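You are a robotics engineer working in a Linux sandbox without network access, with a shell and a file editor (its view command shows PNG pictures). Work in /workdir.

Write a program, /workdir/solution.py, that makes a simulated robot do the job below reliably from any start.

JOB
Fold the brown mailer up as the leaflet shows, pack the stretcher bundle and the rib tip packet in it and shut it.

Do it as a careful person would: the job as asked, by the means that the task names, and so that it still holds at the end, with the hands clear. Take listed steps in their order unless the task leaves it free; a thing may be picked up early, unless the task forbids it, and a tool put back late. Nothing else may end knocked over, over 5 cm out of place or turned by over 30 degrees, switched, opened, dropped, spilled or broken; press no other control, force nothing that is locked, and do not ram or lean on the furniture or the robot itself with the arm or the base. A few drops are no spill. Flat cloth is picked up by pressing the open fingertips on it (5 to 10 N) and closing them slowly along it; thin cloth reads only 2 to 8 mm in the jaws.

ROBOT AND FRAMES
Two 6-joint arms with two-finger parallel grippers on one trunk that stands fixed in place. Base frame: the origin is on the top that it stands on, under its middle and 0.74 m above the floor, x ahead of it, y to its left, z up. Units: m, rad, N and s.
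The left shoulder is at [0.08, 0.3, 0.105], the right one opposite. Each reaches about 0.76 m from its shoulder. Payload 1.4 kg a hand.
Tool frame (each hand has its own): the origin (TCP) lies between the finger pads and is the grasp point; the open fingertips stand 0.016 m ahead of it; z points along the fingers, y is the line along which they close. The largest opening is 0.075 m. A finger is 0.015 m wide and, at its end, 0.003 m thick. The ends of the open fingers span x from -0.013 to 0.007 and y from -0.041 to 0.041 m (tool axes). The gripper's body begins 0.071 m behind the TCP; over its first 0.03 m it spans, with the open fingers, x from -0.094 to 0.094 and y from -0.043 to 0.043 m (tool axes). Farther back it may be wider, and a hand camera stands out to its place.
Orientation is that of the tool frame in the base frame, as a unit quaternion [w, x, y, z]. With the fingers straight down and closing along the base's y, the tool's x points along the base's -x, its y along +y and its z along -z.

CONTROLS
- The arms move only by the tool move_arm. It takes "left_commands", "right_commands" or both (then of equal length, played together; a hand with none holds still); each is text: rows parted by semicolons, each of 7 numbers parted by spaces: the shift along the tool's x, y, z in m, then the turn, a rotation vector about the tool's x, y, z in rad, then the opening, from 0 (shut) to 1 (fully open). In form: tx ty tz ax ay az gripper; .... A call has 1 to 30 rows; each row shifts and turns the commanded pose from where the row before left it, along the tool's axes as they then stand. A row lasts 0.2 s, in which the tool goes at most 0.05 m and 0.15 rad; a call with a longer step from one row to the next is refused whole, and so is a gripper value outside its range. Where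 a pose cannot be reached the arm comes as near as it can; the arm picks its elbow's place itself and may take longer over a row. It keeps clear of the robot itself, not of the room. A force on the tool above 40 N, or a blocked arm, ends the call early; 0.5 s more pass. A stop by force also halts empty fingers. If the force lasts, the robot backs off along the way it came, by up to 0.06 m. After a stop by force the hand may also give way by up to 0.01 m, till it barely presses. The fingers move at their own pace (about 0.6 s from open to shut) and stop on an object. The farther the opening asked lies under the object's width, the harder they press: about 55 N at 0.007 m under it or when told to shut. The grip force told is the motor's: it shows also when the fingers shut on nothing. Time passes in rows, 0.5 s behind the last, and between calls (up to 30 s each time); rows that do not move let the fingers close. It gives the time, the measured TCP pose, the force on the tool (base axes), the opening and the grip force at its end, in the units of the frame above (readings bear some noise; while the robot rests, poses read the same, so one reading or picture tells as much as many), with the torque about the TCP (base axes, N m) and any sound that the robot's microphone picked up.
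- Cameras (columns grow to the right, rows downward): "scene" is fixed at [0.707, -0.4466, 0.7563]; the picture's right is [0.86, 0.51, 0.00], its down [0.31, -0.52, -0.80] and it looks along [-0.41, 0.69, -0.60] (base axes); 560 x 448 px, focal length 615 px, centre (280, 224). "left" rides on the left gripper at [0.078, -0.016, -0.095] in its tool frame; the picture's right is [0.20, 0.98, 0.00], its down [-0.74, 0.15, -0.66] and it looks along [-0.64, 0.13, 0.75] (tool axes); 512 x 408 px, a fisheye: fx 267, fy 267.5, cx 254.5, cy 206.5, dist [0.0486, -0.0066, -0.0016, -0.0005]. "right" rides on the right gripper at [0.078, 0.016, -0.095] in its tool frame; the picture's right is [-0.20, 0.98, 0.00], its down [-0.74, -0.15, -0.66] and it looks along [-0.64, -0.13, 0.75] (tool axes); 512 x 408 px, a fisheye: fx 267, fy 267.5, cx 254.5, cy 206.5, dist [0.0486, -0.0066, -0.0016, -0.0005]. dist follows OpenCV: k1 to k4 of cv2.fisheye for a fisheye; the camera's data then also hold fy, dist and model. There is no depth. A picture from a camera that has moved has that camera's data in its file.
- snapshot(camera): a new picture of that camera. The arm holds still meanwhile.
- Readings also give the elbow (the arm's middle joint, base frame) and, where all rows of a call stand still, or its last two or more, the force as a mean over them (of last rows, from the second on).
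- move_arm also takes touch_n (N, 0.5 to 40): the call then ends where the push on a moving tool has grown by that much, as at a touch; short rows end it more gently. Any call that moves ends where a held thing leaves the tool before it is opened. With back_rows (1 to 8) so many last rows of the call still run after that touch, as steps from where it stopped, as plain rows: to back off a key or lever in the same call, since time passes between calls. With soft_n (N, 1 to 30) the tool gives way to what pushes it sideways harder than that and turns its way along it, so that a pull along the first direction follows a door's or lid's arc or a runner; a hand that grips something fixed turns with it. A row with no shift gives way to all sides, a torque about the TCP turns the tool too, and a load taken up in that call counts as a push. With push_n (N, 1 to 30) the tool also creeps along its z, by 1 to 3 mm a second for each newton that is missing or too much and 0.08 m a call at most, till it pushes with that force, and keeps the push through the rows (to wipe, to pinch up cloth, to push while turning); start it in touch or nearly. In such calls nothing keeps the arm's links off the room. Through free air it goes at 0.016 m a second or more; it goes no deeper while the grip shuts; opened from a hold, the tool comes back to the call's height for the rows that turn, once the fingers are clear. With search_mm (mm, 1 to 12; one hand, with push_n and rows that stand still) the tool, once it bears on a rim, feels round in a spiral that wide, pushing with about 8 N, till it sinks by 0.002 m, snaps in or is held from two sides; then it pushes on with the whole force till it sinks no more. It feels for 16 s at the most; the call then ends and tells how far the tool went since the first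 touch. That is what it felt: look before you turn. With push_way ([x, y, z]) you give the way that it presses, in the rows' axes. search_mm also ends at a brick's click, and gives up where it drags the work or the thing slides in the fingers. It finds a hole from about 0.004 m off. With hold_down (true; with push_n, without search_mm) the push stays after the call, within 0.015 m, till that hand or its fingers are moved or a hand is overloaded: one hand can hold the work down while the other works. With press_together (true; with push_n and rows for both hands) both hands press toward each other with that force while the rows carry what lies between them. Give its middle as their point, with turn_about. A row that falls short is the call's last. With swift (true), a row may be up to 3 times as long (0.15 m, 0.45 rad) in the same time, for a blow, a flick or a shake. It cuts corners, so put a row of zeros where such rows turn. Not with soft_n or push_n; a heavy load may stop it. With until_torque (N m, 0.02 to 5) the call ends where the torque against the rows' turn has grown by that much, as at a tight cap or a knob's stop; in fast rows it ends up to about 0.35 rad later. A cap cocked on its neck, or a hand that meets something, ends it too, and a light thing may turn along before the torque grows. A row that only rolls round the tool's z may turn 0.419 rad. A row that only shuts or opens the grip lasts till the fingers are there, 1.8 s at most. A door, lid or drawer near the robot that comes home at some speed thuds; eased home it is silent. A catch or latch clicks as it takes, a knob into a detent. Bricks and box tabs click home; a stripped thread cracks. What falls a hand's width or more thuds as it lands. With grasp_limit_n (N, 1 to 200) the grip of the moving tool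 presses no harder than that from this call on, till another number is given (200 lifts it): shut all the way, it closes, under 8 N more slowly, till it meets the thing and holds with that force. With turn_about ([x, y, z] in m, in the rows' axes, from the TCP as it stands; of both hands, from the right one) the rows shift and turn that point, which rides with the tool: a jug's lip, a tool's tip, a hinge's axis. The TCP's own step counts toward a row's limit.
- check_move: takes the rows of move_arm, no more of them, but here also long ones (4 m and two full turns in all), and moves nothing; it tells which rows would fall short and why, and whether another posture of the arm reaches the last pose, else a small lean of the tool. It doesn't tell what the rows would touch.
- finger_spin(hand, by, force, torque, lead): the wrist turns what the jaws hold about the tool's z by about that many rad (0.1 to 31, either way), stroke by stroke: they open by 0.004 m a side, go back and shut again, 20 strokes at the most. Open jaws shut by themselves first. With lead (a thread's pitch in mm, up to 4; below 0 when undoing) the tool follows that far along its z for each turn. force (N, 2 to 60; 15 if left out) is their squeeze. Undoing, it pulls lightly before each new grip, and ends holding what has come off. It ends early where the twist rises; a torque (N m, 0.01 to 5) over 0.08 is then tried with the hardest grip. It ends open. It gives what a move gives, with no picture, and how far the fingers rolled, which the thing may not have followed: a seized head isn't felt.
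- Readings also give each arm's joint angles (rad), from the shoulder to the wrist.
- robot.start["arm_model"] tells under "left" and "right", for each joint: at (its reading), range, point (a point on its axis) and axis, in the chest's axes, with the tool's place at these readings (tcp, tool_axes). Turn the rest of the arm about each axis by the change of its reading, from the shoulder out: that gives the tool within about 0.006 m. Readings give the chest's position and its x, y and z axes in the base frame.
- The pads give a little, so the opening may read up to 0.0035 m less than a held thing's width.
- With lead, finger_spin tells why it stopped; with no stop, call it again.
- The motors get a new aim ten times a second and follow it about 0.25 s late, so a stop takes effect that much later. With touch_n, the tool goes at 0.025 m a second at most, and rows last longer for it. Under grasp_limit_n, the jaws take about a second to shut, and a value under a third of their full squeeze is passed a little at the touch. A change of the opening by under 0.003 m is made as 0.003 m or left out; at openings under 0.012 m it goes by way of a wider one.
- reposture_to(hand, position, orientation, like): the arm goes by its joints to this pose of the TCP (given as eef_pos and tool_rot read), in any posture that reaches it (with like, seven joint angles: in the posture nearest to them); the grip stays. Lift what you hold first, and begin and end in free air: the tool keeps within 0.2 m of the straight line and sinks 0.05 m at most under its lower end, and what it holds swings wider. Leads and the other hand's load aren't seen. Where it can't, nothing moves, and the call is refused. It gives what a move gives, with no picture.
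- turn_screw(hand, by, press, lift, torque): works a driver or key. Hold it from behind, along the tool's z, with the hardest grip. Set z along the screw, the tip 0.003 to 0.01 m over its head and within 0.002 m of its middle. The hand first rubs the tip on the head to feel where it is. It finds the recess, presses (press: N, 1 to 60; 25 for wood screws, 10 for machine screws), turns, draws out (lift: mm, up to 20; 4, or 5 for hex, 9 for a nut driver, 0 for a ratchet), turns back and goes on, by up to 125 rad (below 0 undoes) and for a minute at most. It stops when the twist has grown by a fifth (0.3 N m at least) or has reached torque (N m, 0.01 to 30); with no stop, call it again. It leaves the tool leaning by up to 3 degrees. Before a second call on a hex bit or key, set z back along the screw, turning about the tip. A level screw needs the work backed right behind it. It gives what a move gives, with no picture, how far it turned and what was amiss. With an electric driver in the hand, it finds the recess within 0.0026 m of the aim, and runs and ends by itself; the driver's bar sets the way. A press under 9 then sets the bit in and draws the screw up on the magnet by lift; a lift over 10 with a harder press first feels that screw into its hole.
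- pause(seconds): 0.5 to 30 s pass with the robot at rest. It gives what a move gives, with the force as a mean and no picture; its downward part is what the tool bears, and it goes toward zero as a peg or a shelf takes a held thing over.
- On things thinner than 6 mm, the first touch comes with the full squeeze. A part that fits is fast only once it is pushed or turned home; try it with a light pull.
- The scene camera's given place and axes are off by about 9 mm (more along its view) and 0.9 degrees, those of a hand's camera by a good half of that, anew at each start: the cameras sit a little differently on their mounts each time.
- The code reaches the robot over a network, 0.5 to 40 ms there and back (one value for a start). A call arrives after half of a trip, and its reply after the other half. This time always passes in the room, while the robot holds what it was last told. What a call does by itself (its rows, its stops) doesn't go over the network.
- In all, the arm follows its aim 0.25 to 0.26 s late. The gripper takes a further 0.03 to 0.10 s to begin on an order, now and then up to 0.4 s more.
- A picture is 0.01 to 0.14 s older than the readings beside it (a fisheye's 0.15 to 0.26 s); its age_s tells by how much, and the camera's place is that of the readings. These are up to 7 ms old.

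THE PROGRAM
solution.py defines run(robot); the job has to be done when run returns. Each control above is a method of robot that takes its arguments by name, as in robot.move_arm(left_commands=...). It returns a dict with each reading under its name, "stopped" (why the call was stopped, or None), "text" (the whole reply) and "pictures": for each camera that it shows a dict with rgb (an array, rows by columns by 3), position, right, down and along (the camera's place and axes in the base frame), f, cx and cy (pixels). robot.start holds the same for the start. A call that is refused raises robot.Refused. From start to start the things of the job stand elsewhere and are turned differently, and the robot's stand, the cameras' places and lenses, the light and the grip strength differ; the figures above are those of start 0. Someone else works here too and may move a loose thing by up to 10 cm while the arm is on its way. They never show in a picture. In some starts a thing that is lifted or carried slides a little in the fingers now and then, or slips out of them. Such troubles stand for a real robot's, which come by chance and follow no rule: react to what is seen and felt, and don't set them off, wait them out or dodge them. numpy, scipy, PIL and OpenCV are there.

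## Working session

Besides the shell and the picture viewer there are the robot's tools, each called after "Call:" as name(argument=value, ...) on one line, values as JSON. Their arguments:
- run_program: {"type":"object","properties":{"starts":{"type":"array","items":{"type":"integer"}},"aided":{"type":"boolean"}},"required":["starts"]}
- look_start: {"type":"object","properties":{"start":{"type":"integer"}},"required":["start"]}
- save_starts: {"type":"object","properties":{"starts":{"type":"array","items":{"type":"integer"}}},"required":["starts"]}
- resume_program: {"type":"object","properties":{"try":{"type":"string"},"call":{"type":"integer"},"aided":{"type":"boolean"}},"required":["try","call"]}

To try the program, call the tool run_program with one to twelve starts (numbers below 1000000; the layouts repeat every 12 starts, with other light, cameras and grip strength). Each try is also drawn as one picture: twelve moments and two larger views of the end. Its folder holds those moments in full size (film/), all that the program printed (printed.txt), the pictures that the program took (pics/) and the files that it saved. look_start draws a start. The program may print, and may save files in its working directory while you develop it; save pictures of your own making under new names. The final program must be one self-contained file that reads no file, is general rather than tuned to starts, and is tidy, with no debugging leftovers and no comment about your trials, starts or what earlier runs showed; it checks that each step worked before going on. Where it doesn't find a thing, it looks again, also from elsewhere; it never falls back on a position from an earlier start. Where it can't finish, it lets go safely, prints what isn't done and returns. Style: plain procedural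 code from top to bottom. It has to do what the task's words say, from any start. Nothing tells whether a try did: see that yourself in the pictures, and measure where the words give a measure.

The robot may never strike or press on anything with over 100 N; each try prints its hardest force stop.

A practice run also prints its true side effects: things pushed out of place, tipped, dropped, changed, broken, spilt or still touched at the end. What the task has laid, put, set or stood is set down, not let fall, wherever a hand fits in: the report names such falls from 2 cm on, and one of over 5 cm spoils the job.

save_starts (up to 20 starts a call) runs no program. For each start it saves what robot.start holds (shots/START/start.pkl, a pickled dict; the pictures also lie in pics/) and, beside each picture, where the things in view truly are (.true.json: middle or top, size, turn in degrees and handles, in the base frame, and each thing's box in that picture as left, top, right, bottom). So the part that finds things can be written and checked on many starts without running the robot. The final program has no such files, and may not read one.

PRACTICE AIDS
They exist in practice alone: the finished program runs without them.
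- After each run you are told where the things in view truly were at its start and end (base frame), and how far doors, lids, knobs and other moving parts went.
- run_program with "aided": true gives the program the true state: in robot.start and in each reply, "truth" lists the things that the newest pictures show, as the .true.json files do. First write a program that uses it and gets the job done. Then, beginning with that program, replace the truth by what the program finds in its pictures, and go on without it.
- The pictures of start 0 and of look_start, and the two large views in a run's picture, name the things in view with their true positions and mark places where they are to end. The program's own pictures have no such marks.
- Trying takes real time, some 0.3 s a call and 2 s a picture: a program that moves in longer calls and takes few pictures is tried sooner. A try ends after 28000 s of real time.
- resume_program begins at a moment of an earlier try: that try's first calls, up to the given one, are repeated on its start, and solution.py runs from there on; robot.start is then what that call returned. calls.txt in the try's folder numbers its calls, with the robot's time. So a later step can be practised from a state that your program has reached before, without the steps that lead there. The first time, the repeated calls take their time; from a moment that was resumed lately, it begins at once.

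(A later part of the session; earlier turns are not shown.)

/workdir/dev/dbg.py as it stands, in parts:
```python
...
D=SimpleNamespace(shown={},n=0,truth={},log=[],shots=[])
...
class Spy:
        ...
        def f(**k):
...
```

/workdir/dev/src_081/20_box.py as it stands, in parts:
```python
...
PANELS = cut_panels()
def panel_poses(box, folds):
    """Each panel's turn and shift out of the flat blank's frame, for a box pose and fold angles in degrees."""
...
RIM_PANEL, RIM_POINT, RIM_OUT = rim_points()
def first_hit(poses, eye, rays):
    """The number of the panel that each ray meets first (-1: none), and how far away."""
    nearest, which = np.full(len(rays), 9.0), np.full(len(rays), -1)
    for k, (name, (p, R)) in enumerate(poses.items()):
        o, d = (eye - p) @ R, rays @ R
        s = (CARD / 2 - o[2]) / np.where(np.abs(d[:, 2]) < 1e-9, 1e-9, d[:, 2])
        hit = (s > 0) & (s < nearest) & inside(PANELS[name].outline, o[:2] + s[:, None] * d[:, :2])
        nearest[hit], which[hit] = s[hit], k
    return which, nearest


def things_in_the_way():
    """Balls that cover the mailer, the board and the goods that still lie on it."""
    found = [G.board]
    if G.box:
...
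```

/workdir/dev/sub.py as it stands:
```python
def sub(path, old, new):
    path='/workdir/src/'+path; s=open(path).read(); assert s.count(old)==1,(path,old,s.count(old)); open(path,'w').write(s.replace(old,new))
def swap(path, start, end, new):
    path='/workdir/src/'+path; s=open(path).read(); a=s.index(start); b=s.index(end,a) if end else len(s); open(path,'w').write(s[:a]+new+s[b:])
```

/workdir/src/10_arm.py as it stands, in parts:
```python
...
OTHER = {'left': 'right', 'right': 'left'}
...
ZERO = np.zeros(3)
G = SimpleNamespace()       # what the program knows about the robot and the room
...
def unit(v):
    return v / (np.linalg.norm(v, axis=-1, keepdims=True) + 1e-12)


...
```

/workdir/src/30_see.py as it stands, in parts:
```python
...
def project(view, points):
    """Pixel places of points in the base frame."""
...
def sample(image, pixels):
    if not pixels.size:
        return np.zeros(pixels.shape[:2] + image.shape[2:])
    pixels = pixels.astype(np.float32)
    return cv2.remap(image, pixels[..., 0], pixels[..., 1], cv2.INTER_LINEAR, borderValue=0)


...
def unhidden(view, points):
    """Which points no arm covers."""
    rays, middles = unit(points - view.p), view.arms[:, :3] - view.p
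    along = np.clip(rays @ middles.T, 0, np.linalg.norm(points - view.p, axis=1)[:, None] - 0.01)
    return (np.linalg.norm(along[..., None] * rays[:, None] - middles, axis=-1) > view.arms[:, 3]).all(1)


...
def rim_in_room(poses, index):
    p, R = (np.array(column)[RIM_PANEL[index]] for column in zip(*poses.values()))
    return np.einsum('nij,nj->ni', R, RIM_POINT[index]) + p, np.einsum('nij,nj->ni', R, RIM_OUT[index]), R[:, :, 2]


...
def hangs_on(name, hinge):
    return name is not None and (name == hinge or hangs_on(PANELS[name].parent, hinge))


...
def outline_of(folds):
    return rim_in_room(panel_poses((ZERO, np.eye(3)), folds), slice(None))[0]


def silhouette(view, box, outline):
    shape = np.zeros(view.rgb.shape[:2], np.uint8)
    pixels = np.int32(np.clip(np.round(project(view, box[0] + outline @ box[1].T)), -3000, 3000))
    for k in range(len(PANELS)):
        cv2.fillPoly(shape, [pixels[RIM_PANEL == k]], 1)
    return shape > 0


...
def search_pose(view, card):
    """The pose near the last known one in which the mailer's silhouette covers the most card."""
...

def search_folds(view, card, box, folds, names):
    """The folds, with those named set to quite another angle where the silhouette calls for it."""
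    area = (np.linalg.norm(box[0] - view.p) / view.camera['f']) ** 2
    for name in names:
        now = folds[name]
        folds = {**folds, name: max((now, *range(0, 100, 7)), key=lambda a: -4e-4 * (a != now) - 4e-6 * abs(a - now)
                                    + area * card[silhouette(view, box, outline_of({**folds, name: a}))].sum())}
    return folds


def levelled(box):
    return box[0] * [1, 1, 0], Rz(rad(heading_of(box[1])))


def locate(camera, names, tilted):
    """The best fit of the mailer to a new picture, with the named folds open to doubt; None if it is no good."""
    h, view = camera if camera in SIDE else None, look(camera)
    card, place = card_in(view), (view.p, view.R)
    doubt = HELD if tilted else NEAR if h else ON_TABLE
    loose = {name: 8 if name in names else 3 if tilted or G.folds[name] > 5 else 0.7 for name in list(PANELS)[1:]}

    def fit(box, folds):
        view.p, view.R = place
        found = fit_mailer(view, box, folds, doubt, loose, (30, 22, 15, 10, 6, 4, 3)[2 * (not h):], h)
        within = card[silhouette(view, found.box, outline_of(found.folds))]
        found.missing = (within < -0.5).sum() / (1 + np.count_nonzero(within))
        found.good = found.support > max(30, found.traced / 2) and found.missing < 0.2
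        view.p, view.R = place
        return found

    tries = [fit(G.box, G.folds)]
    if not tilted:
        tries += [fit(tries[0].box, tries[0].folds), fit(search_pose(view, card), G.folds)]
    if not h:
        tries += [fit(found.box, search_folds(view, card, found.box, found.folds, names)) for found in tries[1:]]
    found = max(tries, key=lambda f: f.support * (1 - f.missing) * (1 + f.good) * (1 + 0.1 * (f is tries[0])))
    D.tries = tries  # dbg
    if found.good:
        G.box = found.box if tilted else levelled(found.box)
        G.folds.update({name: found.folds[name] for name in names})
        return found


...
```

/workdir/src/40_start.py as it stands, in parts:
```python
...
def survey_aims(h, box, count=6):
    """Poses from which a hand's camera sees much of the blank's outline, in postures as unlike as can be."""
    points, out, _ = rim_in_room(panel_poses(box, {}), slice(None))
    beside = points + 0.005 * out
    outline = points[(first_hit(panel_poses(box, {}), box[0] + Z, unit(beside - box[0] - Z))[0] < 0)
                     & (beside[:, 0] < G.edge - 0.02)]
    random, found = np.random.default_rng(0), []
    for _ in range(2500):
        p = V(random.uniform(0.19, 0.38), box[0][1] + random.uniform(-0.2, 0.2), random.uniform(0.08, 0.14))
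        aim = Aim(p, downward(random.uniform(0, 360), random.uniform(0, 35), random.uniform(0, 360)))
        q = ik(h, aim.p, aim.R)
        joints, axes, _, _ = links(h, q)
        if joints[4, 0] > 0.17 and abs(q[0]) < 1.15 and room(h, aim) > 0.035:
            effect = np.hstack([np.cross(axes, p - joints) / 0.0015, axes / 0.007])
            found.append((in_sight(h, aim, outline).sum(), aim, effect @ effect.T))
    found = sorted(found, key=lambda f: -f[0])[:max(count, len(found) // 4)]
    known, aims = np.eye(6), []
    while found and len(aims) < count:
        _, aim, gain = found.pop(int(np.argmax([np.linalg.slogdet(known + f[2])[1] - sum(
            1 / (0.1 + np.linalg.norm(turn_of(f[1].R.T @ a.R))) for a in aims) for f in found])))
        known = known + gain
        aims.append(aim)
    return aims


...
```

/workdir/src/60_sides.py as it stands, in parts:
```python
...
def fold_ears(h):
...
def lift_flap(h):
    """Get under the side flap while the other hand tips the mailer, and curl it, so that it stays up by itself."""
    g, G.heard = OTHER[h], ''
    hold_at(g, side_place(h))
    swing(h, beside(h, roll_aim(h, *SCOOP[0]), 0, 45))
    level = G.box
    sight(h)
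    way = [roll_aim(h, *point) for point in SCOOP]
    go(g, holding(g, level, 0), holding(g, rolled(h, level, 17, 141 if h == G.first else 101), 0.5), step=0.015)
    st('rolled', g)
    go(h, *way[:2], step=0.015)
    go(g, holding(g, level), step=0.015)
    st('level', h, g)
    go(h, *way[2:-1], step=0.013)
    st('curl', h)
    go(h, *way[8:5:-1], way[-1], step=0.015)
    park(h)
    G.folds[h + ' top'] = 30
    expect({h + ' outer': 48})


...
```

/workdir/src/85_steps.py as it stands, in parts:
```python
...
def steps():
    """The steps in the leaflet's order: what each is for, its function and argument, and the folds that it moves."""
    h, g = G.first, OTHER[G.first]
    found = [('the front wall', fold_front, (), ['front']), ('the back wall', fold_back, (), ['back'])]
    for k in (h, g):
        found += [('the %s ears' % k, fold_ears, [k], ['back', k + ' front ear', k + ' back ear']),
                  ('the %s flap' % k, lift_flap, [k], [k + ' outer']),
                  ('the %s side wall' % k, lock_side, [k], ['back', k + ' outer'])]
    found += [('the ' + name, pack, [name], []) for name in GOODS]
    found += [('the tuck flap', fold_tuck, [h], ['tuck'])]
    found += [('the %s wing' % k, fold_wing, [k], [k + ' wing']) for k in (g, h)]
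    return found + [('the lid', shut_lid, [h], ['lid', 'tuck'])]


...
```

```bash
cd /workdir/dev && python3 - <<'E'
from sub import *
swap('30_see.py','def search_folds(','def levelled','''def rim_score(view, box, folds, hinge):
    """How many more points on the cut rim of what hangs on a hinge show as an edge than do not."""
    poses = panel_poses(box, folds)
    points, out, normal = rim_in_room(poses, RIM_CUT & np.array([hangs_on(name, hinge) for name in PANELS])[RIM_PANEL])
    pixels, distance = project(view, points), np.linalg.norm(points - view.p, axis=1)
    across = unit(project(view, points + 0.001 * np.cross(normal, out)) - pixels)[:, ::-1] * [-1, 1]
    profile = sample(view.rgb, pixels[:, None] + np.arange(-2.5, 3)[:, None] * across[:, None])
    shown = unhidden(view, points) & (first_hit(poses, view.p, unit(points - view.p))[1] > distance - 0.006)
    contrast = np.ptp(np.log(profile[shown & (profile.sum(-1).min(1) > 25)] + 10), axis=1).max(-1)
    return np.clip((contrast - 0.15) / 0.05, -1, 1).sum()


def search_folds(view, card, box, folds, names):
    """The folds, with those named set to another angle where the silhouette and the edges call for it."""
    def worth(name, angle):
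        tried = {**folds, name: angle}
        return (weight * card[silhouette(view, box, outline_of(tried))].sum() + rim_score(view, box, tried, name)
                - min(26, 0.8 * abs(angle - folds[name])))

    weight = 3e4 * (np.linalg.norm(box[0] - view.p) / view.camera['f']) ** 2
    for name in names:
        folds = {**folds, name: max((folds[name], *range(-15, 100, 4)), key=lambda angle: worth(name, angle))}
    return folds


''')
swap('30_see.py','    tries = [fit(G.box, G.folds)]','    D.tries = tries','''    def best():
        return max(tries, key=lambda f: f.support * (1 - f.missing) * (1 + f.good) * (1 + 0.1 * (f is tries[0])))

    tries = [fit(G.box, G.folds)]
    if not tilted:
        tries += [fit(tries[0].box, tries[0].folds), fit(search_pose(view, card), G.folds)]
    found = best()
    if names and not h:
        tries += [fit(f.box, search_folds(view, card, f.box, f.folds, names)) for f in tries[1:]]
        found = fit(best().box, search_folds(view, card, best().box, best().folds, names))
        found = found if found.good else best()
''')
sub('30_see.py','found.missing < 0.2','found.missing < 0.25')
sub('20_box.py','''    return which, nearest

''','''    return which, nearest


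RIM_CUT = first_hit(panel_poses((ZERO, np.eye(3)), {}), Z, unit(RIM_POINT + 0.001 * RIM_OUT - Z))[0] < 0

''')
sub('40_start.py','''    points, out, _ = rim_in_room(panel_poses(box, {}), slice(None))
    beside = points + 0.005 * out
    outline = points[(first_hit(panel_poses(box, {}), box[0] + Z, unit(beside - box[0] - Z))[0] < 0)
                     & (beside[:, 0] < G.edge - 0.02)]
''','''    points, out, _ = rim_in_room(panel_poses(box, {}), slice(None))
    beside = points + 0.005 * out
    outline = points[(first_hit(panel_poses(box, {}), box[0] + Z, unit(beside - box[0] - Z))[0] < 0)
                     & (beside[:, 0] < G.edge - 0.02)]
''')
E
time python3 z5.py $(cd ../runs; ls -d 081_* 080_*)
```

```text
fe held 20 maxerr 3 bad 
fe not  20 maxerr 11 bad 113/138/Rfe:-14->90 126/134/Rfe:-13->90 55/137/Rfe:-12->90
be held 20 maxerr 6 bad 
be not  20 maxerr 9 bad 113/138/Rbe:1->90 126/134/Rbe:1->90 49/197/Rbe:0->90 55/137/Rbe:1->90
ow held 20 maxerr 23 bad 
ow not  20 maxerr 11 bad 112/129/Row:0->26 55/151/Row:0->48
lt held 7 maxerr 5 bad 
lt not  11 maxerr 13 bad 
lw held 13 maxerr 6 bad 
lw not  19 maxerr 23 bad 112/317/Rlw:0->80 113/323/Llw:0->90 113/341/Rlw:1->89 126/339/Llw:-9->69 126/357/Rlw:1->89
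l held 8 maxerr 10 bad 
l not  1 maxerr 2 bad 
real	1m16.748s
user	2m26.148s
sys	0m0.916s
```

```bash
cd /workdir/dev && python3 - <<'E'
from sub import *
sub('60_sides.py','''    g, G.heard = OTHER[h], ''
''','''    g, G.heard = OTHER[h], ''
    if min(G.folds[h + ' front ear'], G.folds[h + ' back ear']) < 60:
        fold_ears(h)
''')
sub('85_steps.py',"lift_flap, [k], [k + ' outer']),","lift_flap, [k], [k + ' front ear', k + ' back ear', k + ' outer']),")
E
python3 dry.py 5 2 10 | cut -c1-200; cd ..; dev/mk dev/x0.py
```

```text
layout 2 edge 0.355  
   places: ['back wall 0,0,0:-5', 'back wall 0,0,0:-5', 'back wall 0,0,0:-5', 'back wall 0,0,0:-5']
layout 10 edge 0.355  
   places: ['back wall 0,-40,10:-45', 'back wall 20,10,0:-22', 'back wall 0,-40,10:-45', 'back wall 20,10,0:-22', 'back wall 0,-40,10:-45', 'left ears 10,-40,-10:-46', 'left flap 10,-40,-10:-46', 'rig
```

Call:
run_program(starts=[156,157,158,159,160,161,162,163,164,165,166,167], aided=true)

```text
start 156: the program ran to its end; ended at 796 s after 346 calls; force stops 0; side effects: none; picture: runs/083_start156/film.png
truly, at the start (base frame, m): brown mailer middle [0.257, 0.204, 0.002], turned 52.0 degrees; stretcher bundle middle [0.125, 0.55, 0.018], turned -177.0 degrees; brown mailer inside top [0.254, 0.206, 0.003], turned 52.0 degrees; rib tip packet middle [0.268, 0.552, 0.019], turned 94.0 degrees; brown mailer right front ear middle [0.398, 0.248, 0.002], turned to -0.0 degrees (shut 90.0, open 0.0); brown mailer right wall top middle [0.36, 0.336, 0.002], turned to 0.0 degrees (shut 90.0, open 0.0); brown mailer right outer wall middle [0.338, 0.308, 0.002], turned to -0.0 degrees (shut 90.0, open 0.0); brown mailer right inner wall middle [0.381, 0.363, 0.002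], turned to 0.0 degrees (shut 90.0, open 0.0); brown mailer right back ear middle [0.265, 0.351, 0.002], turned to 0.0 degrees (shut 90.0, open 0.0); brown mailer front wall middle [0.324, 0.151, 0.002], turned to 0.0 degrees (shut 90.0, open 0.0); brown mailer back wall middle [0.189, 0.256, 0.002], turned to -0.0 degrees (shut 90.0, open 0.0); brown mailer right lid wing middle [0.193, 0.397, 0.002], turned to 0.0 degrees (shut 90.0, open 0.0); brown mailer lid middle [0.123, 0.308, 0.002], turned to -0.0 degrees (shut 90.0, open 0.0); brown mailer left front ear middle [0.249, 0.056, 0.002], turned to -0.0 degrees (shut 90.0, open 0.0); brown mailer left outer wall middle [0.175, 0.099, 0.002], turned to -0.0 degrees (shut 90.0, open 0.0); brown mailer left back ear middle [0.116, 0.16, 0.002], turned to 0.0 degrees (shut 90.0, open 0.0)
truly, at the end (base frame, m): brown mailer middle [0.287, 0.028, 0.002], turned 87.0 degrees; stretcher bundle middle [0.308, 0.029, 0.012], turned -93.0 degrees; rib tip packet middle [0.265, 0.05, 0.013], turned -96.0 degrees; goods board middle [0.17, 0.551, 0.005], turned 91.0 degrees; brown mailer right wall top middle [0.293, 0.126, 0.065], turned to 81.9 degrees (shut 90.0, open 0.0); brown mailer right outer wall middle [0.293, 0.129, 0.033], turned to 89.6 degrees (shut 90.0, open 0.0); brown mailer right inner wall middle [0.292, 0.122, 0.035], turned to 97.4 degrees (shut 90.0, open 0.0); brown mailer right lid wing middle [0.291, 0.118, 0.039], turned to 89.1 degrees (shut 90.0, open 0.0)
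truly, parts that move: brown mailer right front ear turns from 90 (shut) to 0 (open) degrees: -0 at the start, -26.5 to 172 on the way, 89.5 at the end; brown mailer right wall top turns from 90 (shut) to 0 (open) degrees: 0 at the start, 0 to 98.7 on the way, 81.9 at the end; brown mailer right outer wall turns from 90 (shut) to 0 (open) degrees: -0 at the start, -0.9 to 90.4 on the way, 89.6 at the end; brown mailer right inner wall turns from 90 (shut) to 0 (open) degrees: 0 at the start, 0 to 105.3 on the way, 97.4 at the end; brown mailer right back ear turns from 90 (shut) to 0 (open) degrees: 0 at the start, -4 to 172 on the way, 89.5 at the end; brown mailer front wall turns from 90 (shut) to 0 (open) degrees: 0 at the start, -3 to 147.5 on the way, 89.2 at the end; brown mailer back wall turns from 90 (shut) to 0 (open) degrees: -0 at the start, -0.5 to 144 on the way, 91.2 at the end; brown mailer right lid wing turns from 90 (shut) to 0 (open) degrees: 0 at the start, -1.5 to 172 on the way, 89.1 at the end
all done 346 []

start 157: the program ran to its end; ended at 867 s after 377 calls; force stops 0; side effects: none; picture: runs/083_start157/film.png
truly, at the start (base frame, m): brown mailer middle [0.209, -0.174, 0.002], turned 92.0 degrees; stretcher bundle middle [0.059, 0.146, 0.018], turned -179.0 degrees; brown mailer inside top [0.205, -0.174, 0.003], turned 92.0 degrees; rib tip packet middle [0.202, 0.144, 0.019], turned 92.0 degrees; brown mailer left front ear middle [0.298, -0.292, 0.002], turned to -0.0 degrees (shut 90.0, open 0.0); brown mailer front wall middle [0.294, -0.171, 0.002], turned to -0.0 degrees (shut 90.0, open 0.0); brown mailer left outer wall middle [0.214, -0.306, 0.002], turned to -0.0 degrees (shut 90.0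, open 0.0); brown mailer left wall top middle [0.215, -0.341, 0.002], turned to 0.0 degrees (shut 90.0, open 0.0); brown mailer left inner wall middle [0.216, -0.375, 0.002], turned to 0.0 degrees (shut 90.0, open 0.0); brown mailer left back ear middle [0.129, -0.298, 0.002], turned to 0.0 degrees (shut 90.0, open 0.0); brown mailer right front ear middle [0.289, -0.05, 0.002], turned to -0.0 degrees (shut 90.0, open 0.0); brown mailer back wall middle [0.124, -0.177, 0.002], turned to -0.0 degrees (shut 90.0, open 0.0); brown mailer right outer wall middle [0.205, -0.041, 0.002], turned to -0.0 degrees (shut 90.0, open 0.0); goods board middle [0.104, 0.146, 0.005], turned 89.0 degrees; brown mailer left lid wing middle [0.044, -0.292, 0.002], turned to 0.0 degrees (shut 90.0, open 0.0); brown mailer right back ear middle [0.121, -0.055, 0.002], turned to 0.0 degrees (shut 90.0, open 0.0)
truly, at the end (base frame, m): brown mailer middle [0.265, -0.04, 0.002], turned 92.0 degrees; stretcher bundle middle [0.287, -0.036, 0.012], turned 92.0 degrees; rib tip packet middle [0.245, -0.061, 0.013], turned 94.0 degrees; brown mailer left wall top middle [0.268, -0.137, 0.065], turned to 84.5 degrees (shut 90.0, open 0.0); brown mailer left outer wall middle [0.268, -0.141, 0.033], turned to 89.6 degrees (shut 90.0, open 0.0); brown mailer left inner wall middle [0.268, -0.134, 0.034], turned to 94.8 degrees (shut 90.0, open 0.0); goods board middle [0.104, 0.148, 0.005], turned 90.0 degrees
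truly, parts that move: brown mailer left front ear turns from 90 (shut) to 0 (open) degrees: -0 at the start, -27.8 to 172 on the way, 89.5 at the end; brown mailer front wall turns from 90 (shut) to 0 (open) degrees: -0 at the start, -3 to 148.2 on the way, 89.2 at the end; brown mailer left outer wall turns from 90 (shut) to 0 (open) degrees: -0 at the start, -0.7 to 90.4 on the way, 89.6 at the end; brown mailer left wall top turns from 90 (shut) to 0 (open) degrees: 0 at the start, 0 to 99.5 on the way, 84.5 at the end; brown mailer left inner wall turns from 90 (shut) to 0 (open) degrees: 0 at the start, 0 to 109.7 on the way, 94.8 at the end; brown mailer left back ear turns from 90 (shut) to 0 (open) degrees: 0 at the start, -2.9 to 172 on the way, 89.5 at the end; brown mailer right front ear turns from 90 (shut) to 0 (open) degrees: -0 at the start, -27.8 to 172 on the way, 89.5 at the end; brown mailer back wall turns from 90 (shut) to 0 (open) degrees: -0 at the start, -0.4 to 142.7 on the way, 91.2 at the end
all done 377 []

start 158: the program ran to its end; ended at 887 s after 411 calls; force stops 0; side effects: spares box lid is still touched; spares box flap is still touched; picture: runs/083_start158/film.png
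truly, at the start (base frame, m): brown mailer middle [0.21, 0.158, 0.002], turned 59.0 degrees; stretcher bundle middle [0.123, 0.602, 0.018], turned 104.0 degrees; brown mailer inside top [0.206, 0.161, 0.003], turned 59.0 degrees; rib tip packet middle [0.154, 0.462, 0.019], turned 15.0 degrees; brown mailer right inner wall middle [0.314, 0.331, 0.002], turned to 0.0 degrees (shut 90.0, open 0.0); brown mailer right front ear middle [0.344, 0.219, 0.002], turned to -0.0 degrees (shut 90.0, open 0.0); brown mailer right wall top middle [0.296, 0.302, 0.002], turned to 0.0 degrees (shut 90.0, open 0.0); brown mailer right outer wall middle [0.278, 0.272, 0.002], turned to -0.0 degrees (shut 90.0, open 0.0); brown mailer right back ear middle [0.2, 0.306, 0.002], turned to 0.0 degrees (shut 90.0, open 0.0); brown mailer front wall middle [0.283, 0.114, 0.002], turned to 0.0 degrees (shut 90.0, open 0.0); brown mailer back wall middle [0.136, 0.203, 0.002], turned to -0.0 degrees (shut 90.0, open 0.0); brown mailer right lid wing middle [0.123, 0.343, 0.002], turned to 0.0 degrees (shut 90.0, open 0.0); brown mailer left front ear middle [0.219, 0.011, 0.002], turned to -0.0 degrees (shut 90.0, open 0.0); brown mailer lid middle [0.065, 0.246, 0.002], turned to -0.0 degrees (shut 90.0, open 0.0); brown mailer left outer wall middle [0.141, 0.045, 0.002], turned to -0.0 degrees (shut 90.0, open 0.0); goods board middle [0.133, 0.558, 0.005], turned 12.0 degrees
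truly, at the end (base frame, m): brown mailer middle [0.233, -0.488, -0.024], turned -45.0 degrees; stretcher bundle middle [0.216, -0.53, -0.033], turned 135.0 degrees; rib tip packet middle [0.267, -0.532, -0.034], turned 138.0 degrees; brown mailer tuck flap middle [0.249, -0.556, 0.141], turned to 57.9 degrees (shut 90.0, open 0.0); brown mailer lid middle [0.271, -0.509, 0.093], turned to 7.7 degrees (shut 90.0, open 0.0); brown mailer left lid wing middle [0.194, -0.462, 0.115], turned to 88.4 degrees (shut 90.0, open 0.0); brown mailer left wall top middle [0.169, -0.451, 0.066], turned to 82.0 degrees (shut 90.0, open 0.0); brown mailer right lid wing middle [0.314, -0.581, 0.054], turned to 88.5 degrees (shut 90.0, open 0.0); brown mailer back wall middle [0.274, -0.469, 0.02], turned to 89.0 degrees (shut 90.0, open 0.0); brown mailer left inner wall middle [0.171, -0.44, 0.037], turned to 97.3 degrees (shut 90.0, open 0.0); brown mailer left back ear middle [0.191, -0.418, 0.045], turned to 89.5 degrees (shut 90.0, open 0.0); brown mailer left outer wall middle [0.166, -0.435, 0.039], turned to 89.6 degrees (shut 90.0, open 0.0); brown mailer front wall middle [0.193, -0.534, -0.012], turned to 89.5 degrees (shut 90.0, open 0.0); brown mailer right wall top middle [0.299, -0.58, 0.0], turned to 83.2 degrees (shut 90.0, open 0.0); brown mailer right inner wall middle [0.296, -0.564, -0.026], turned to 96.1 degrees (shut 90.0, open 0.0); brown mailer right outer wall middle [0.301, -0.568, -0.03], turned to 89.6 degrees (shut 90.0, open 0.0)
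truly, parts that move: brown mailer right inner wall turns from 90 (shut) to 0 (open) degrees: 0 at the start, 0 to 104.6 on the way, 96.1 at the end; brown mailer right front ear turns from 90 (shut) to 0 (open) degrees: -0 at the start, -25.4 to 172 on the way, 89.5 at the end; brown mailer right wall top turns from 90 (shut) to 0 (open) degrees: 0 at the start, 0 to 98.8 on the way, 83.2 at the end; brown mailer right outer wall turns from 90 (shut) to 0 (open) degrees: -0 at the start, -0.7 to 90.4 on the way, 89.6 at the end; brown mailer right back ear turns from 90 (shut) to 0 (open) degrees: 0 at the start, -3.9 to 172 on the way, 89.5 at the end; brown mailer front wall turns from 90 (shut) to 0 (open) degrees: 0 at the start, -2.8 to 147.1 on the way, 89.5 at the end; brown mailer back wall turns from 90 (shut) to 0 (open) degrees: -0 at the start, -0.2 to 143.6 on the way, 89 at the end; brown mailer right lid wing turns from 90 (shut) to 0 (open) degrees: 0 at the start, -1.5 to 172 on the way, 88.5 at the end
all done 411 ['294 the tuck flap: the fold of the tuck has not held.', '321 the tuck flap: the finger did not get round with the tuck flap.']

start 159: the program ran to its end; ended at 924 s after 404 calls; force stops 0; side effects: none; picture: runs/083_start159/film.png
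truly, at the start (base frame, m): brown mailer middle [0.202, 0.228, 0.002], turned 82.0 degrees; stretcher bundle middle [0.144, 0.534, 0.018], turned -124.0 degrees; brown mailer inside top [0.198, 0.228, 0.003], turned 82.0 degrees; rib tip packet middle [0.228, 0.649, 0.019], turned 147.0 degrees; brown mailer right front ear middle [0.302, 0.337, 0.002], turned to -0.0 degrees (shut 90.0, open 0.0); brown mailer front wall middle [0.286, 0.216, 0.002], turned to 0.0 degrees (shut 90.0, open 0.0); brown mailer right outer wall middle [0.22, 0.359, 0.002], turned to -0.0 degrees (shut 90.0, open 0.0); brown mailer right wall top middle [0.225, 0.394, 0.002], turned to 0.0 degrees (shut 90.0, open 0.0); brown mailer right inner wall middle [0.229, 0.428, 0.002], turned to 0.0 degrees (shut 90.0, open 0.0); brown mailer left front ear middle [0.269, 0.096, 0.002], turned to -0.0 degrees (shut 90.0, open 0.0); brown mailer right back ear middle [0.135, 0.36, 0.002], turned to 0.0 degrees (shut 90.0, open 0.0); brown mailer back wall middle [0.117, 0.24, 0.002], turned to -0.0 degrees (shut 90.0, open 0.0); brown mailer left outer wall middle [0.184, 0.097, 0.002], turned to -0.0 degrees (shut 90.0, open 0.0); brown mailer left wall top middle [0.179, 0.062, 0.002], turned to 0.0 degrees (shut 90.0, open 0.0); brown mailer left back ear middle [0.102, 0.119, 0.002], turned to 0.0 degrees (shut 90.0, open 0.0); brown mailer left inner wall middle [0.174, 0.028, 0.002], turned to 0.0 degrees (shut 90.0, open 0.0)
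truly, at the end (base frame, m): brown mailer middle [0.29, 0.032, 0.002], turned 88.0 degrees; stretcher bundle middle [0.309, 0.025, 0.012], turned 87.0 degrees; rib tip packet middle [0.265, 0.053, 0.013], turned -94.0 degrees; goods board middle [0.17, 0.57, 0.005], turned 144.0 degrees; brown mailer right wall top middle [0.294, 0.129, 0.065], turned to 80.2 degrees (shut 90.0, open 0.0); brown mailer right outer wall middle [0.294, 0.133, 0.033], turned to 89.6 degrees (shut 90.0, open 0.0); brown mailer right inner wall middle [0.294, 0.126, 0.035], turned to 99.1 degrees (shut 90.0, open 0.0); brown mailer right lid wing middle [0.293, 0.122, 0.039], turned to 89.1 degrees (shut 90.0, open 0.0)
truly, parts that move: brown mailer right front ear turns from 90 (shut) to 0 (open) degrees: -0 at the start, -27.8 to 172 on the way, 89.5 at the end; brown mailer front wall turns from 90 (shut) to 0 (open) degrees: 0 at the start, -3.2 to 148.2 on the way, 89.2 at the end; brown mailer right outer wall turns from 90 (shut) to 0 (open) degrees: -0 at the start, -0.8 to 90.4 on the way, 89.6 at the end; brown mailer right wall top turns from 90 (shut) to 0 (open) degrees: 0 at the start, 0 to 99.5 on the way, 80.2 at the end; brown mailer right inner wall turns from 90 (shut) to 0 (open) degrees: 0 at the start, 0 to 110.8 on the way, 99.1 at the end; brown mailer left front ear turns from 90 (shut) to 0 (open) degrees: -0 at the start, -27.8 to 172 on the way, 89.5 at the end; brown mailer right back ear turns from 90 (shut) to 0 (open) degrees: 0 at the start, -4.3 to 172 on the way, 89.5 at the end; brown mailer back wall turns from 90 (shut) to 0 (open) degrees: -0 at the start, -0.4 to 144.1 on the way, 91.2 at the end
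all done 404 ['241 the left side wall: the side wall did not click home.']

start 160: the program ran to its end; ended at 827 s after 354 calls; force stops 0; side effects: none; picture: runs/083_start160/film.png
truly, at the start (base frame, m): brown mailer middle [0.231, 0.214, 0.002], turned 75.0 degrees; stretcher bundle middle [0.092, 0.596, 0.018], turned 126.0 degrees; brown mailer inside top [0.227, 0.215, 0.003], turned 75.0 degrees; rib tip packet middle [0.172, 0.478, 0.019], turned 37.0 degrees; brown mailer right front ear middle [0.344, 0.31, 0.002], turned to -0.0 degrees (shut 90.0, open 0.0); brown mailer front wall middle [0.314, 0.192, 0.002], turned to 0.0 degrees (shut 90.0, open 0.0); brown mailer right outer wall middle [0.265, 0.342, 0.002], turned to -0.0 degrees (shut 90.0, open 0.0); brown mailer right wall top middle [0.274, 0.376, 0.002], turned to 0.0 degrees (shut 90.0, open 0.0); brown mailer right inner wall middle [0.283, 0.409, 0.002], turned to 0.0 degrees (shut 90.0, open 0.0); brown mailer right back ear middle [0.181, 0.353, 0.002], turned to 0.0 degrees (shut 90.0, open 0.0); brown mailer left front ear middle [0.281, 0.075, 0.002], turned to -0.0 degrees (shut 90.0, open 0.0); brown mailer back wall middle [0.148, 0.236, 0.002], turned to -0.0 degrees (shut 90.0, open 0.0); brown mailer left outer wall middle [0.197, 0.086, 0.002], turned to -0.0 degrees (shut 90.0, open 0.0); brown mailer right lid wing middle [0.096, 0.366, 0.002], turned to 0.0 degrees (shut 90.0, open 0.0); brown mailer left wall top middle [0.188, 0.052, 0.002], turned to 0.0 degrees (shut 90.0, open 0.0); brown mailer left back ear middle [0.119, 0.118, 0.002], turned to 0.0 degrees (shut 90.0, open 0.0)
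truly, at the end (base frame, m): brown mailer middle [0.29, 0.027, 0.002], turned 89.0 degrees; stretcher bundle middle [0.31, 0.03, 0.012], turned -92.0 degrees; rib tip packet middle [0.264, 0.048, 0.013], turned -91.0 degrees; goods board middle [0.117, 0.559, 0.005], turned 34.0 degrees; brown mailer right wall top middle [0.292, 0.125, 0.065], turned to 81.4 degrees (shut 90.0, open 0.0); brown mailer right outer wall middle [0.292, 0.128, 0.033], turned to 89.6 degrees (shut 90.0, open 0.0); brown mailer right inner wall middle [0.292, 0.121, 0.035], turned to 97.9 degrees (shut 90.0, open 0.0); brown mailer right lid wing middle [0.291, 0.117, 0.039], turned to 89.1 degrees (shut 90.0, open 0.0)
truly, parts that move: brown mailer right front ear turns from 90 (shut) to 0 (open) degrees: -0 at the start, -27.8 to 172 on the way, 89.5 at the end; brown mailer front wall turns from 90 (shut) to 0 (open) degrees: 0 at the start, -2.4 to 148.2 on the way, 89.2 at the end; brown mailer right outer wall turns from 90 (shut) to 0 (open) degrees: -0 at the start, -0.6 to 90.4 on the way, 89.6 at the end; brown mailer right wall top turns from 90 (shut) to 0 (open) degrees: 0 at the start, 0 to 99.4 on the way, 81.4 at the end; brown mailer right inner wall turns from 90 (shut) to 0 (open) degrees: 0 at the start, 0 to 101.2 on the way, 97.9 at the end; brown mailer right back ear turns from 90 (shut) to 0 (open) degrees: 0 at the start, -2.6 to 172 on the way, 89.5 at the end; brown mailer left front ear turns from 90 (shut) to 0 (open) degrees: -0 at the start, -27.8 to 172 on the way, 89.5 at the end; brown mailer back wall turns from 90 (shut) to 0 (open) degrees: -0 at the start, -0.1 to 143.5 on the way, 91.2 at the end
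all done 354 []

start 161: the program ran to its end; ended at 836 s after 370 calls; force stops 0; side effects: none; picture: runs/083_start161/film.png
truly, at the start (base frame, m): brown mailer middle [0.166, 0.118, 0.002], turned 87.0 degrees; stretcher bundle middle [0.071, 0.634, 0.018], turned 77.0 degrees; brown mailer inside top [0.162, 0.118, 0.003], turned 87.0 degrees; rib tip packet middle [0.034, 0.496, 0.019], turned -12.0 degrees; brown mailer right front ear middle [0.258, 0.234, 0.002], turned to -0.0 degrees (shut 90.0, open 0.0); brown mailer right inner wall middle [0.178, 0.319, 0.002], turned to 0.0 degrees (shut 90.0, open 0.0); brown mailer right wall top middle [0.176, 0.285, 0.002], turned to 0.0 degrees (shut 90.0, open 0.0); brown mailer right outer wall middle [0.174, 0.25, 0.002], turned to -0.0 degrees (shut 90.0, open 0.0); brown mailer front wall middle [0.251, 0.113, 0.002], turned to 0.0 degrees (shut 90.0, open 0.0); brown mailer right back ear middle [0.09, 0.244, 0.002], turned to 0.0 degrees (shut 90.0, open 0.0); brown mailer left inner wall middle [0.154, -0.084, 0.002], turned to 0.0 degrees (shut 90.0, open 0.0); brown mailer left front ear middle [0.243, -0.008, 0.002], turned to -0.0 degrees (shut 90.0, open 0.0); brown mailer left wall top middle [0.156, -0.049, 0.002], turned to 0.0 degrees (shut 90.0, open 0.0); brown mailer back wall middle [0.081, 0.123, 0.002], turned to -0.0 degrees (shut 90.0, open 0.0); brown mailer left outer wall middle [0.158, -0.015, 0.002], turned to -0.0 degrees (shut 90.0, open 0.0); brown mailer right lid wing middle [0.004, 0.24, 0.002], turned to 0.0 degrees (shut 90.0, open 0.0)
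truly, at the end (base frame, m): brown mailer middle [0.261, 0.027, 0.002], turned 86.0 degrees; stretcher bundle middle [0.278, 0.02, 0.012], turned -94.0 degrees; rib tip packet middle [0.236, 0.047, 0.013], turned 86.0 degrees; goods board middle [0.059, 0.59, 0.005], turned -15.0 degrees; brown mailer right wall top middle [0.267, 0.125, 0.065], turned to 81.7 degrees (shut 90.0, open 0.0); brown mailer right outer wall middle [0.267, 0.128, 0.033], turned to 89.6 degrees (shut 90.0, open 0.0); brown mailer right inner wall middle [0.267, 0.121, 0.035], turned to 97.6 degrees (shut 90.0, open 0.0); brown mailer right lid wing middle [0.266, 0.117, 0.039], turned to 89.1 degrees (shut 90.0, open 0.0)
truly, parts that move: brown mailer right front ear turns from 90 (shut) to 0 (open) degrees: -0 at the start, -29.2 to 172 on the way, 89.5 at the end; brown mailer right inner wall turns from 90 (shut) to 0 (open) degrees: 0 at the start, 0 to 104.2 on the way, 97.6 at the end; brown mailer right wall top turns from 90 (shut) to 0 (open) degrees: 0 at the start, 0 to 99.5 on the way, 81.7 at the end; brown mailer right outer wall turns from 90 (shut) to 0 (open) degrees: -0 at the start, -0.6 to 90.4 on the way, 89.6 at the end; brown mailer front wall turns from 90 (shut) to 0 (open) degrees: 0 at the start, -2.1 to 148.7 on the way, 89.2 at the end; brown mailer right back ear turns from 90 (shut) to 0 (open) degrees: 0 at the start, -4.3 to 172 on the way, 89.5 at the end; brown mailer left inner wall turns from 90 (shut) to 0 (open) degrees: 0 at the start, 0 to 111 on the way, 97.7 at the end; brown mailer left front ear turns from 90 (shut) to 0 (open) degrees: -0 at the start, -29.2 to 172 on the way, 89.5 at the end
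all done 370 []

start 162: the program ran to its end; ended at 863 s after 375 calls; force stops 0; side effects: spares box on the floor; spares tips on the floor; spares bundle on the floor; picture: runs/083_start162/film.png
truly, at the start (base frame, m): brown mailer middle [0.213, 0.127, 0.002], turned 96.0 degrees; stretcher bundle middle [0.155, 0.599, 0.018], turned 43.0 degrees; brown mailer inside top [0.209, 0.126, 0.003], turned 96.0 degrees; rib tip packet middle [0.048, 0.504, 0.019], turned -46.0 degrees; brown mailer right front ear middle [0.284, 0.257, 0.002], turned to -0.0 degrees (shut 90.0, open 0.0); brown mailer front wall middle [0.298, 0.136, 0.002], turned to 0.0 degrees (shut 90.0, open 0.0); brown mailer right outer wall middle [0.199, 0.258, 0.002], turned to -0.0 degrees (shut 90.0, open 0.0); brown mailer right wall top middle [0.195, 0.293, 0.002], turned to 0.0 degrees (shut 90.0, open 0.0); brown mailer right inner wall middle [0.191, 0.327, 0.002], turned to 0.0 degrees (shut 90.0, open 0.0); brown mailer left inner wall middle [0.235, -0.074, 0.002], turned to 0.0 degrees (shut 90.0, open 0.0); brown mailer right back ear middle [0.116, 0.238, 0.002], turned to 0.0 degrees (shut 90.0, open 0.0); brown mailer left front ear middle [0.31, 0.015, 0.002], turned to -0.0 degrees (shut 90.0, open 0.0); brown mailer left wall top middle [0.232, -0.04, 0.002], turned to 0.0 degrees (shut 90.0, open 0.0); brown mailer back wall middle [0.128, 0.117, 0.002], turned to -0.0 degrees (shut 90.0, open 0.0); brown mailer left outer wall middle [0.228, -0.005, 0.002], turned to -0.0 degrees (shut 90.0, open 0.0); brown mailer right lid wing middle [0.032, 0.22, 0.002], turned to 0.0 degrees (shut 90.0, open 0.0)
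truly, at the end (base frame, m): brown mailer middle [0.38, -0.398, -0.638], turned 77.0 degrees; stretcher bundle middle [0.468, -0.324, -0.723], turned 18.0 degrees; brown mailer inside top [0.376, -0.395, -0.638], turned 77.0 degrees; rib tip packet middle [0.372, -0.336, -0.719], turned -117.0 degrees; goods board middle [0.121, 0.569, 0.005], turned -49.0 degrees; white tray middle [-0.195, 0.615, 0.015], turned 90.0 degrees
truly, parts that move: brown mailer right front ear turns from 90 (shut) to 0 (open) degrees: -0 at the start, -26.8 to 172 on the way, 89.5 at the end; brown mailer front wall turns from 90 (shut) to 0 (open) degrees: 0 at the start, -2.9 to 147.6 on the way, 90.1 at the end; brown mailer right outer wall turns from 90 (shut) to 0 (open) degrees: -0 at the start, -0.6 to 90.4 on the way, 89.6 at the end; brown mailer right wall top turns from 90 (shut) to 0 (open) degrees: 0 at the start, 0 to 99.5 on the way, 82.3 at the end; brown mailer right inner wall turns from 90 (shut) to 0 (open) degrees: 0 at the start, 0 to 104.8 on the way, 97.1 at the end; brown mailer left inner wall turns from 90 (shut) to 0 (open) degrees: 0 at the start, 0 to 109.3 on the way, 97.4 at the end; brown mailer right back ear turns from 90 (shut) to 0 (open) degrees: 0 at the start, -3 to 172 on the way, 89.5 at the end; brown mailer left front ear turns from 90 (shut) to 0 (open) degrees: -0 at the start, -26.8 to 172 on the way, 89.5 at the end
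all done 375 []

start 163: the program ran to its end; ended at 559 s after 249 calls; force stops 1, the hardest at 41 N; side effects: spares box right back ear is still touched; picture: runs/083_start163/film.png
truly, at the start (base frame, m): brown mailer middle [0.179, 0.129, 0.002], turned 113.0 degrees; stretcher bundle middle [0.109, 0.504, 0.018], turned -178.0 degrees; brown mailer inside top [0.176, 0.128, 0.003], turned 113.0 degrees; rib tip packet middle [0.252, 0.505, 0.019], turned 93.0 degrees; brown mailer right front ear middle [0.21, 0.274, 0.002], turned to -0.0 degrees (shut 90.0, open 0.0); brown mailer front wall middle [0.258, 0.162, 0.002], turned to 0.0 degrees (shut 90.0, open 0.0); brown mailer left front ear middle [0.304, 0.05, 0.002], turned to -0.0 degrees (shut 90.0, open 0.0); brown mailer right outer wall middle [0.128, 0.251, 0.002], turned to -0.0 degrees (shut 90.0, open 0.0); brown mailer left inner wall middle [0.258, -0.056, 0.002], turned to 0.0 degrees (shut 90.0, open 0.0); brown mailer right wall top middle [0.114, 0.283, 0.002], turned to 0.0 degrees (shut 90.0, open 0.0); brown mailer right inner wall middle [0.101, 0.315, 0.002], turned to 0.0 degrees (shut 90.0, open 0.0); brown mailer left wall top middle [0.244, -0.025, 0.002], turned to 0.0 degrees (shut 90.0, open 0.0); goods board middle [0.154, 0.504, 0.005], turned 90.0 degrees; brown mailer left outer wall middle [0.231, 0.007, 0.002], turned to -0.0 degrees (shut 90.0, open 0.0); brown mailer right back ear middle [0.055, 0.208, 0.002], turned to 0.0 degrees (shut 90.0, open 0.0); brown mailer back wall middle [0.1, 0.096, 0.002], turned to -0.0 degrees (shut 90.0, open 0.0)
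truly, at the end (base frame, m): brown mailer middle [0.294, 0.021, 0.002], turned 61.0 degrees; stretcher bundle middle [0.109, 0.504, 0.018], turned -178.0 degrees; brown mailer inside top [0.291, 0.023, 0.004], turned 61.0 degrees; rib tip packet middle [0.252, 0.505, 0.019], turned 93.0 degrees; brown mailer right back ear middle [0.304, 0.154, 0.031], turned to -0.8 degrees (shut 90.0, open 0.0); brown mailer right lid wing middle [0.298, 0.148, 0.117], turned to 1.1 degrees (shut 90.0, open 0.0); brown mailer right outer wall middle [0.358, 0.137, 0.002], turned to 0.7 degrees (shut 90.0, open 0.0); brown mailer right wall top middle [0.374, 0.168, 0.002], turned to 1.0 degrees (shut 90.0, open 0.0); brown mailer right inner wall middle [0.391, 0.198, 0.003], turned to 1.0 degrees (shut 90.0, open 0.0); brown mailer left wall top middle [0.228, -0.101, 0.056], turned to 65.5 degrees (shut 90.0, open 0.0); brown mailer right front ear middle [0.406, 0.098, 0.031], turned to -12.0 degrees (shut 90.0, open 0.0); brown mailer left inner wall middle [0.238, -0.082, 0.082], turned to 15.0 degrees (shut 90.0, open 0.0); brown mailer back wall middle [0.246, 0.047, 0.034], turned to 88.3 degrees (shut 90.0, open 0.0); brown mailer left lid wing middle [0.19, -0.049, 0.119], turned to 0.6 degrees (shut 90.0, open 0.0); brown mailer left outer wall middle [0.237, -0.085, 0.028], turned to 50.6 degrees (shut 90.0, open 0.0); brown mailer lid middle [0.244, 0.05, 0.118], turned to -0.6 degrees (shut 90.0, open 0.0)
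truly, parts that move: brown mailer right front ear turns from 90 (shut) to 0 (open) degrees: -0 at the start, -25.5 to 0.2 on the way, -12 at the end; brown mailer front wall turns from 90 (shut) to 0 (open) degrees: 0 at the start, -3.3 to 147.2 on the way, 86.4 at the end; brown mailer left front ear turns from 90 (shut) to 0 (open) degrees: -0 at the start, -25.5 to 172 on the way, 89 at the end; brown mailer right outer wall turns from 90 (shut) to 0 (open) degrees: -0 at the start, -1 to 12.5 on the way, 0.7 at the end; brown mailer left inner wall turns from 90 (shut) to 0 (open) degrees: 0 at the start, -16.8 to 110.8 on the way, 15 at the end; brown mailer right wall top turns from 90 (shut) to 0 (open) degrees: 0 at the start, -0.1 to 8.8 on the way, 1 at the end; brown mailer right inner wall turns from 90 (shut) to 0 (open) degrees: 0 at the start, 0 to 4.3 on the way, 1 at the end; brown mailer left wall top turns from 90 (shut) to 0 (open) degrees: 0 at the start, -0.2 to 118.3 on the way, 65.5 at the end
FAILED in the right side wall: RuntimeError('enough') 249 ['193 the right side wall: the side wall did not click home.', '230 the right side wall: the side wall did not click home.', '249 the right side wall: the mailer is not where it should be.']

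start 164: the program ran to its end; ended at 876 s after 384 calls; force stops 0; side effects: none; picture: runs/083_start164/film.png
truly, at the start (base frame, m): brown mailer middle [0.236, 0.198, 0.002], turned 77.0 degrees; stretcher bundle middle [0.196, 0.577, 0.018], turned 160.0 degrees; brown mailer inside top [0.232, 0.199, 0.003], turned 77.0 degrees; rib tip packet middle [0.329, 0.523, 0.019], turned 71.0 degrees; goods board middle [0.238, 0.56, 0.005], turned 68.0 degrees; white tray middle [-0.145, 0.665, 0.015], turned 90.0 degrees; brown mailer right lid wing middle [0.097, 0.347, 0.002], turned to 0.0 degrees (shut 90.0, open 0.0); brown mailer right inner wall middle [0.283, 0.395, 0.002], turned to 0.0 degrees (shut 90.0, open 0.0); brown mailer right back ear middle [0.182, 0.336, 0.002], turned to 0.0 degrees (shut 90.0, open 0.0); brown mailer right wall top middle [0.275, 0.361, 0.002], turned to 0.0 degrees (shut 90.0, open 0.0); short shaft middle [0.035, 1.025, 0.097], turned 90.0 degrees; brown mailer right outer wall middle [0.267, 0.327, 0.002], turned to -0.0 degrees (shut 90.0, open 0.0); brown mailer left inner wall middle [0.19, 0.002, 0.002], turned to 0.0 degrees (shut 90.0, open 0.0); buffer spring middle [0.1, 1.025, 0.022], turned 90.0 degrees; red rosette middle [0.165, 1.025, 0.021], turned 90.0 degrees; brown mailer left front ear middle [0.29, 0.061, 0.002], turned to -0.0 degrees (shut 90.0, open 0.0)
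truly, at the end (base frame, m): brown mailer middle [0.285, 0.027, 0.002], turned 87.0 degrees; stretcher bundle middle [0.307, 0.021, 0.012], turned -94.0 degrees; rib tip packet middle [0.262, 0.044, 0.013], turned -93.0 degrees; goods board middle [0.238, 0.56, 0.005], turned 68.0 degrees; brown mailer right wall top middle [0.291, 0.125, 0.065], turned to 81.0 degrees (shut 90.0, open 0.0); brown mailer right outer wall middle [0.291, 0.128, 0.033], turned to 89.6 degrees (shut 90.0, open 0.0); brown mailer right inner wall middle [0.291, 0.121, 0.035], turned to 98.3 degrees (shut 90.0, open 0.0); brown mailer right lid wing middle [0.29, 0.117, 0.039], turned to 89.1 degrees (shut 90.0, open 0.0)
truly, parts that move: brown mailer right lid wing turns from 90 (shut) to 0 (open) degrees: 0 at the start, 0 to 172.1 on the way, 89.1 at the end; brown mailer right inner wall turns from 90 (shut) to 0 (open) degrees: 0 at the start, 0 to 110.1 on the way, 98.3 at the end; brown mailer right back ear turns from 90 (shut) to 0 (open) degrees: 0 at the start, -3.2 to 172 on the way, 89.5 at the end; brown mailer right wall top turns from 90 (shut) to 0 (open) degrees: 0 at the start, 0 to 99.5 on the way, 81 at the end; brown mailer right outer wall turns from 90 (shut) to 0 (open) degrees: -0 at the start, -0.7 to 90.4 on the way, 89.6 at the end; brown mailer left inner wall turns from 90 (shut) to 0 (open) degrees: 0 at the start, 0 to 111 on the way, 96.4 at the end; brown mailer left front ear turns from 90 (shut) to 0 (open) degrees: -0 at the start, -26.3 to 172 on the way, 89.5 at the end; brown mailer right front ear turns from 90 (shut) to 0 (open) degrees: -0 at the start, -26.3 to 172 on the way, 89.5 at the end
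all done 384 []

start 165: the program ran to its end; ended at 851 s after 372 calls; force stops 0; side effects: none; picture: runs/083_start165/film.png
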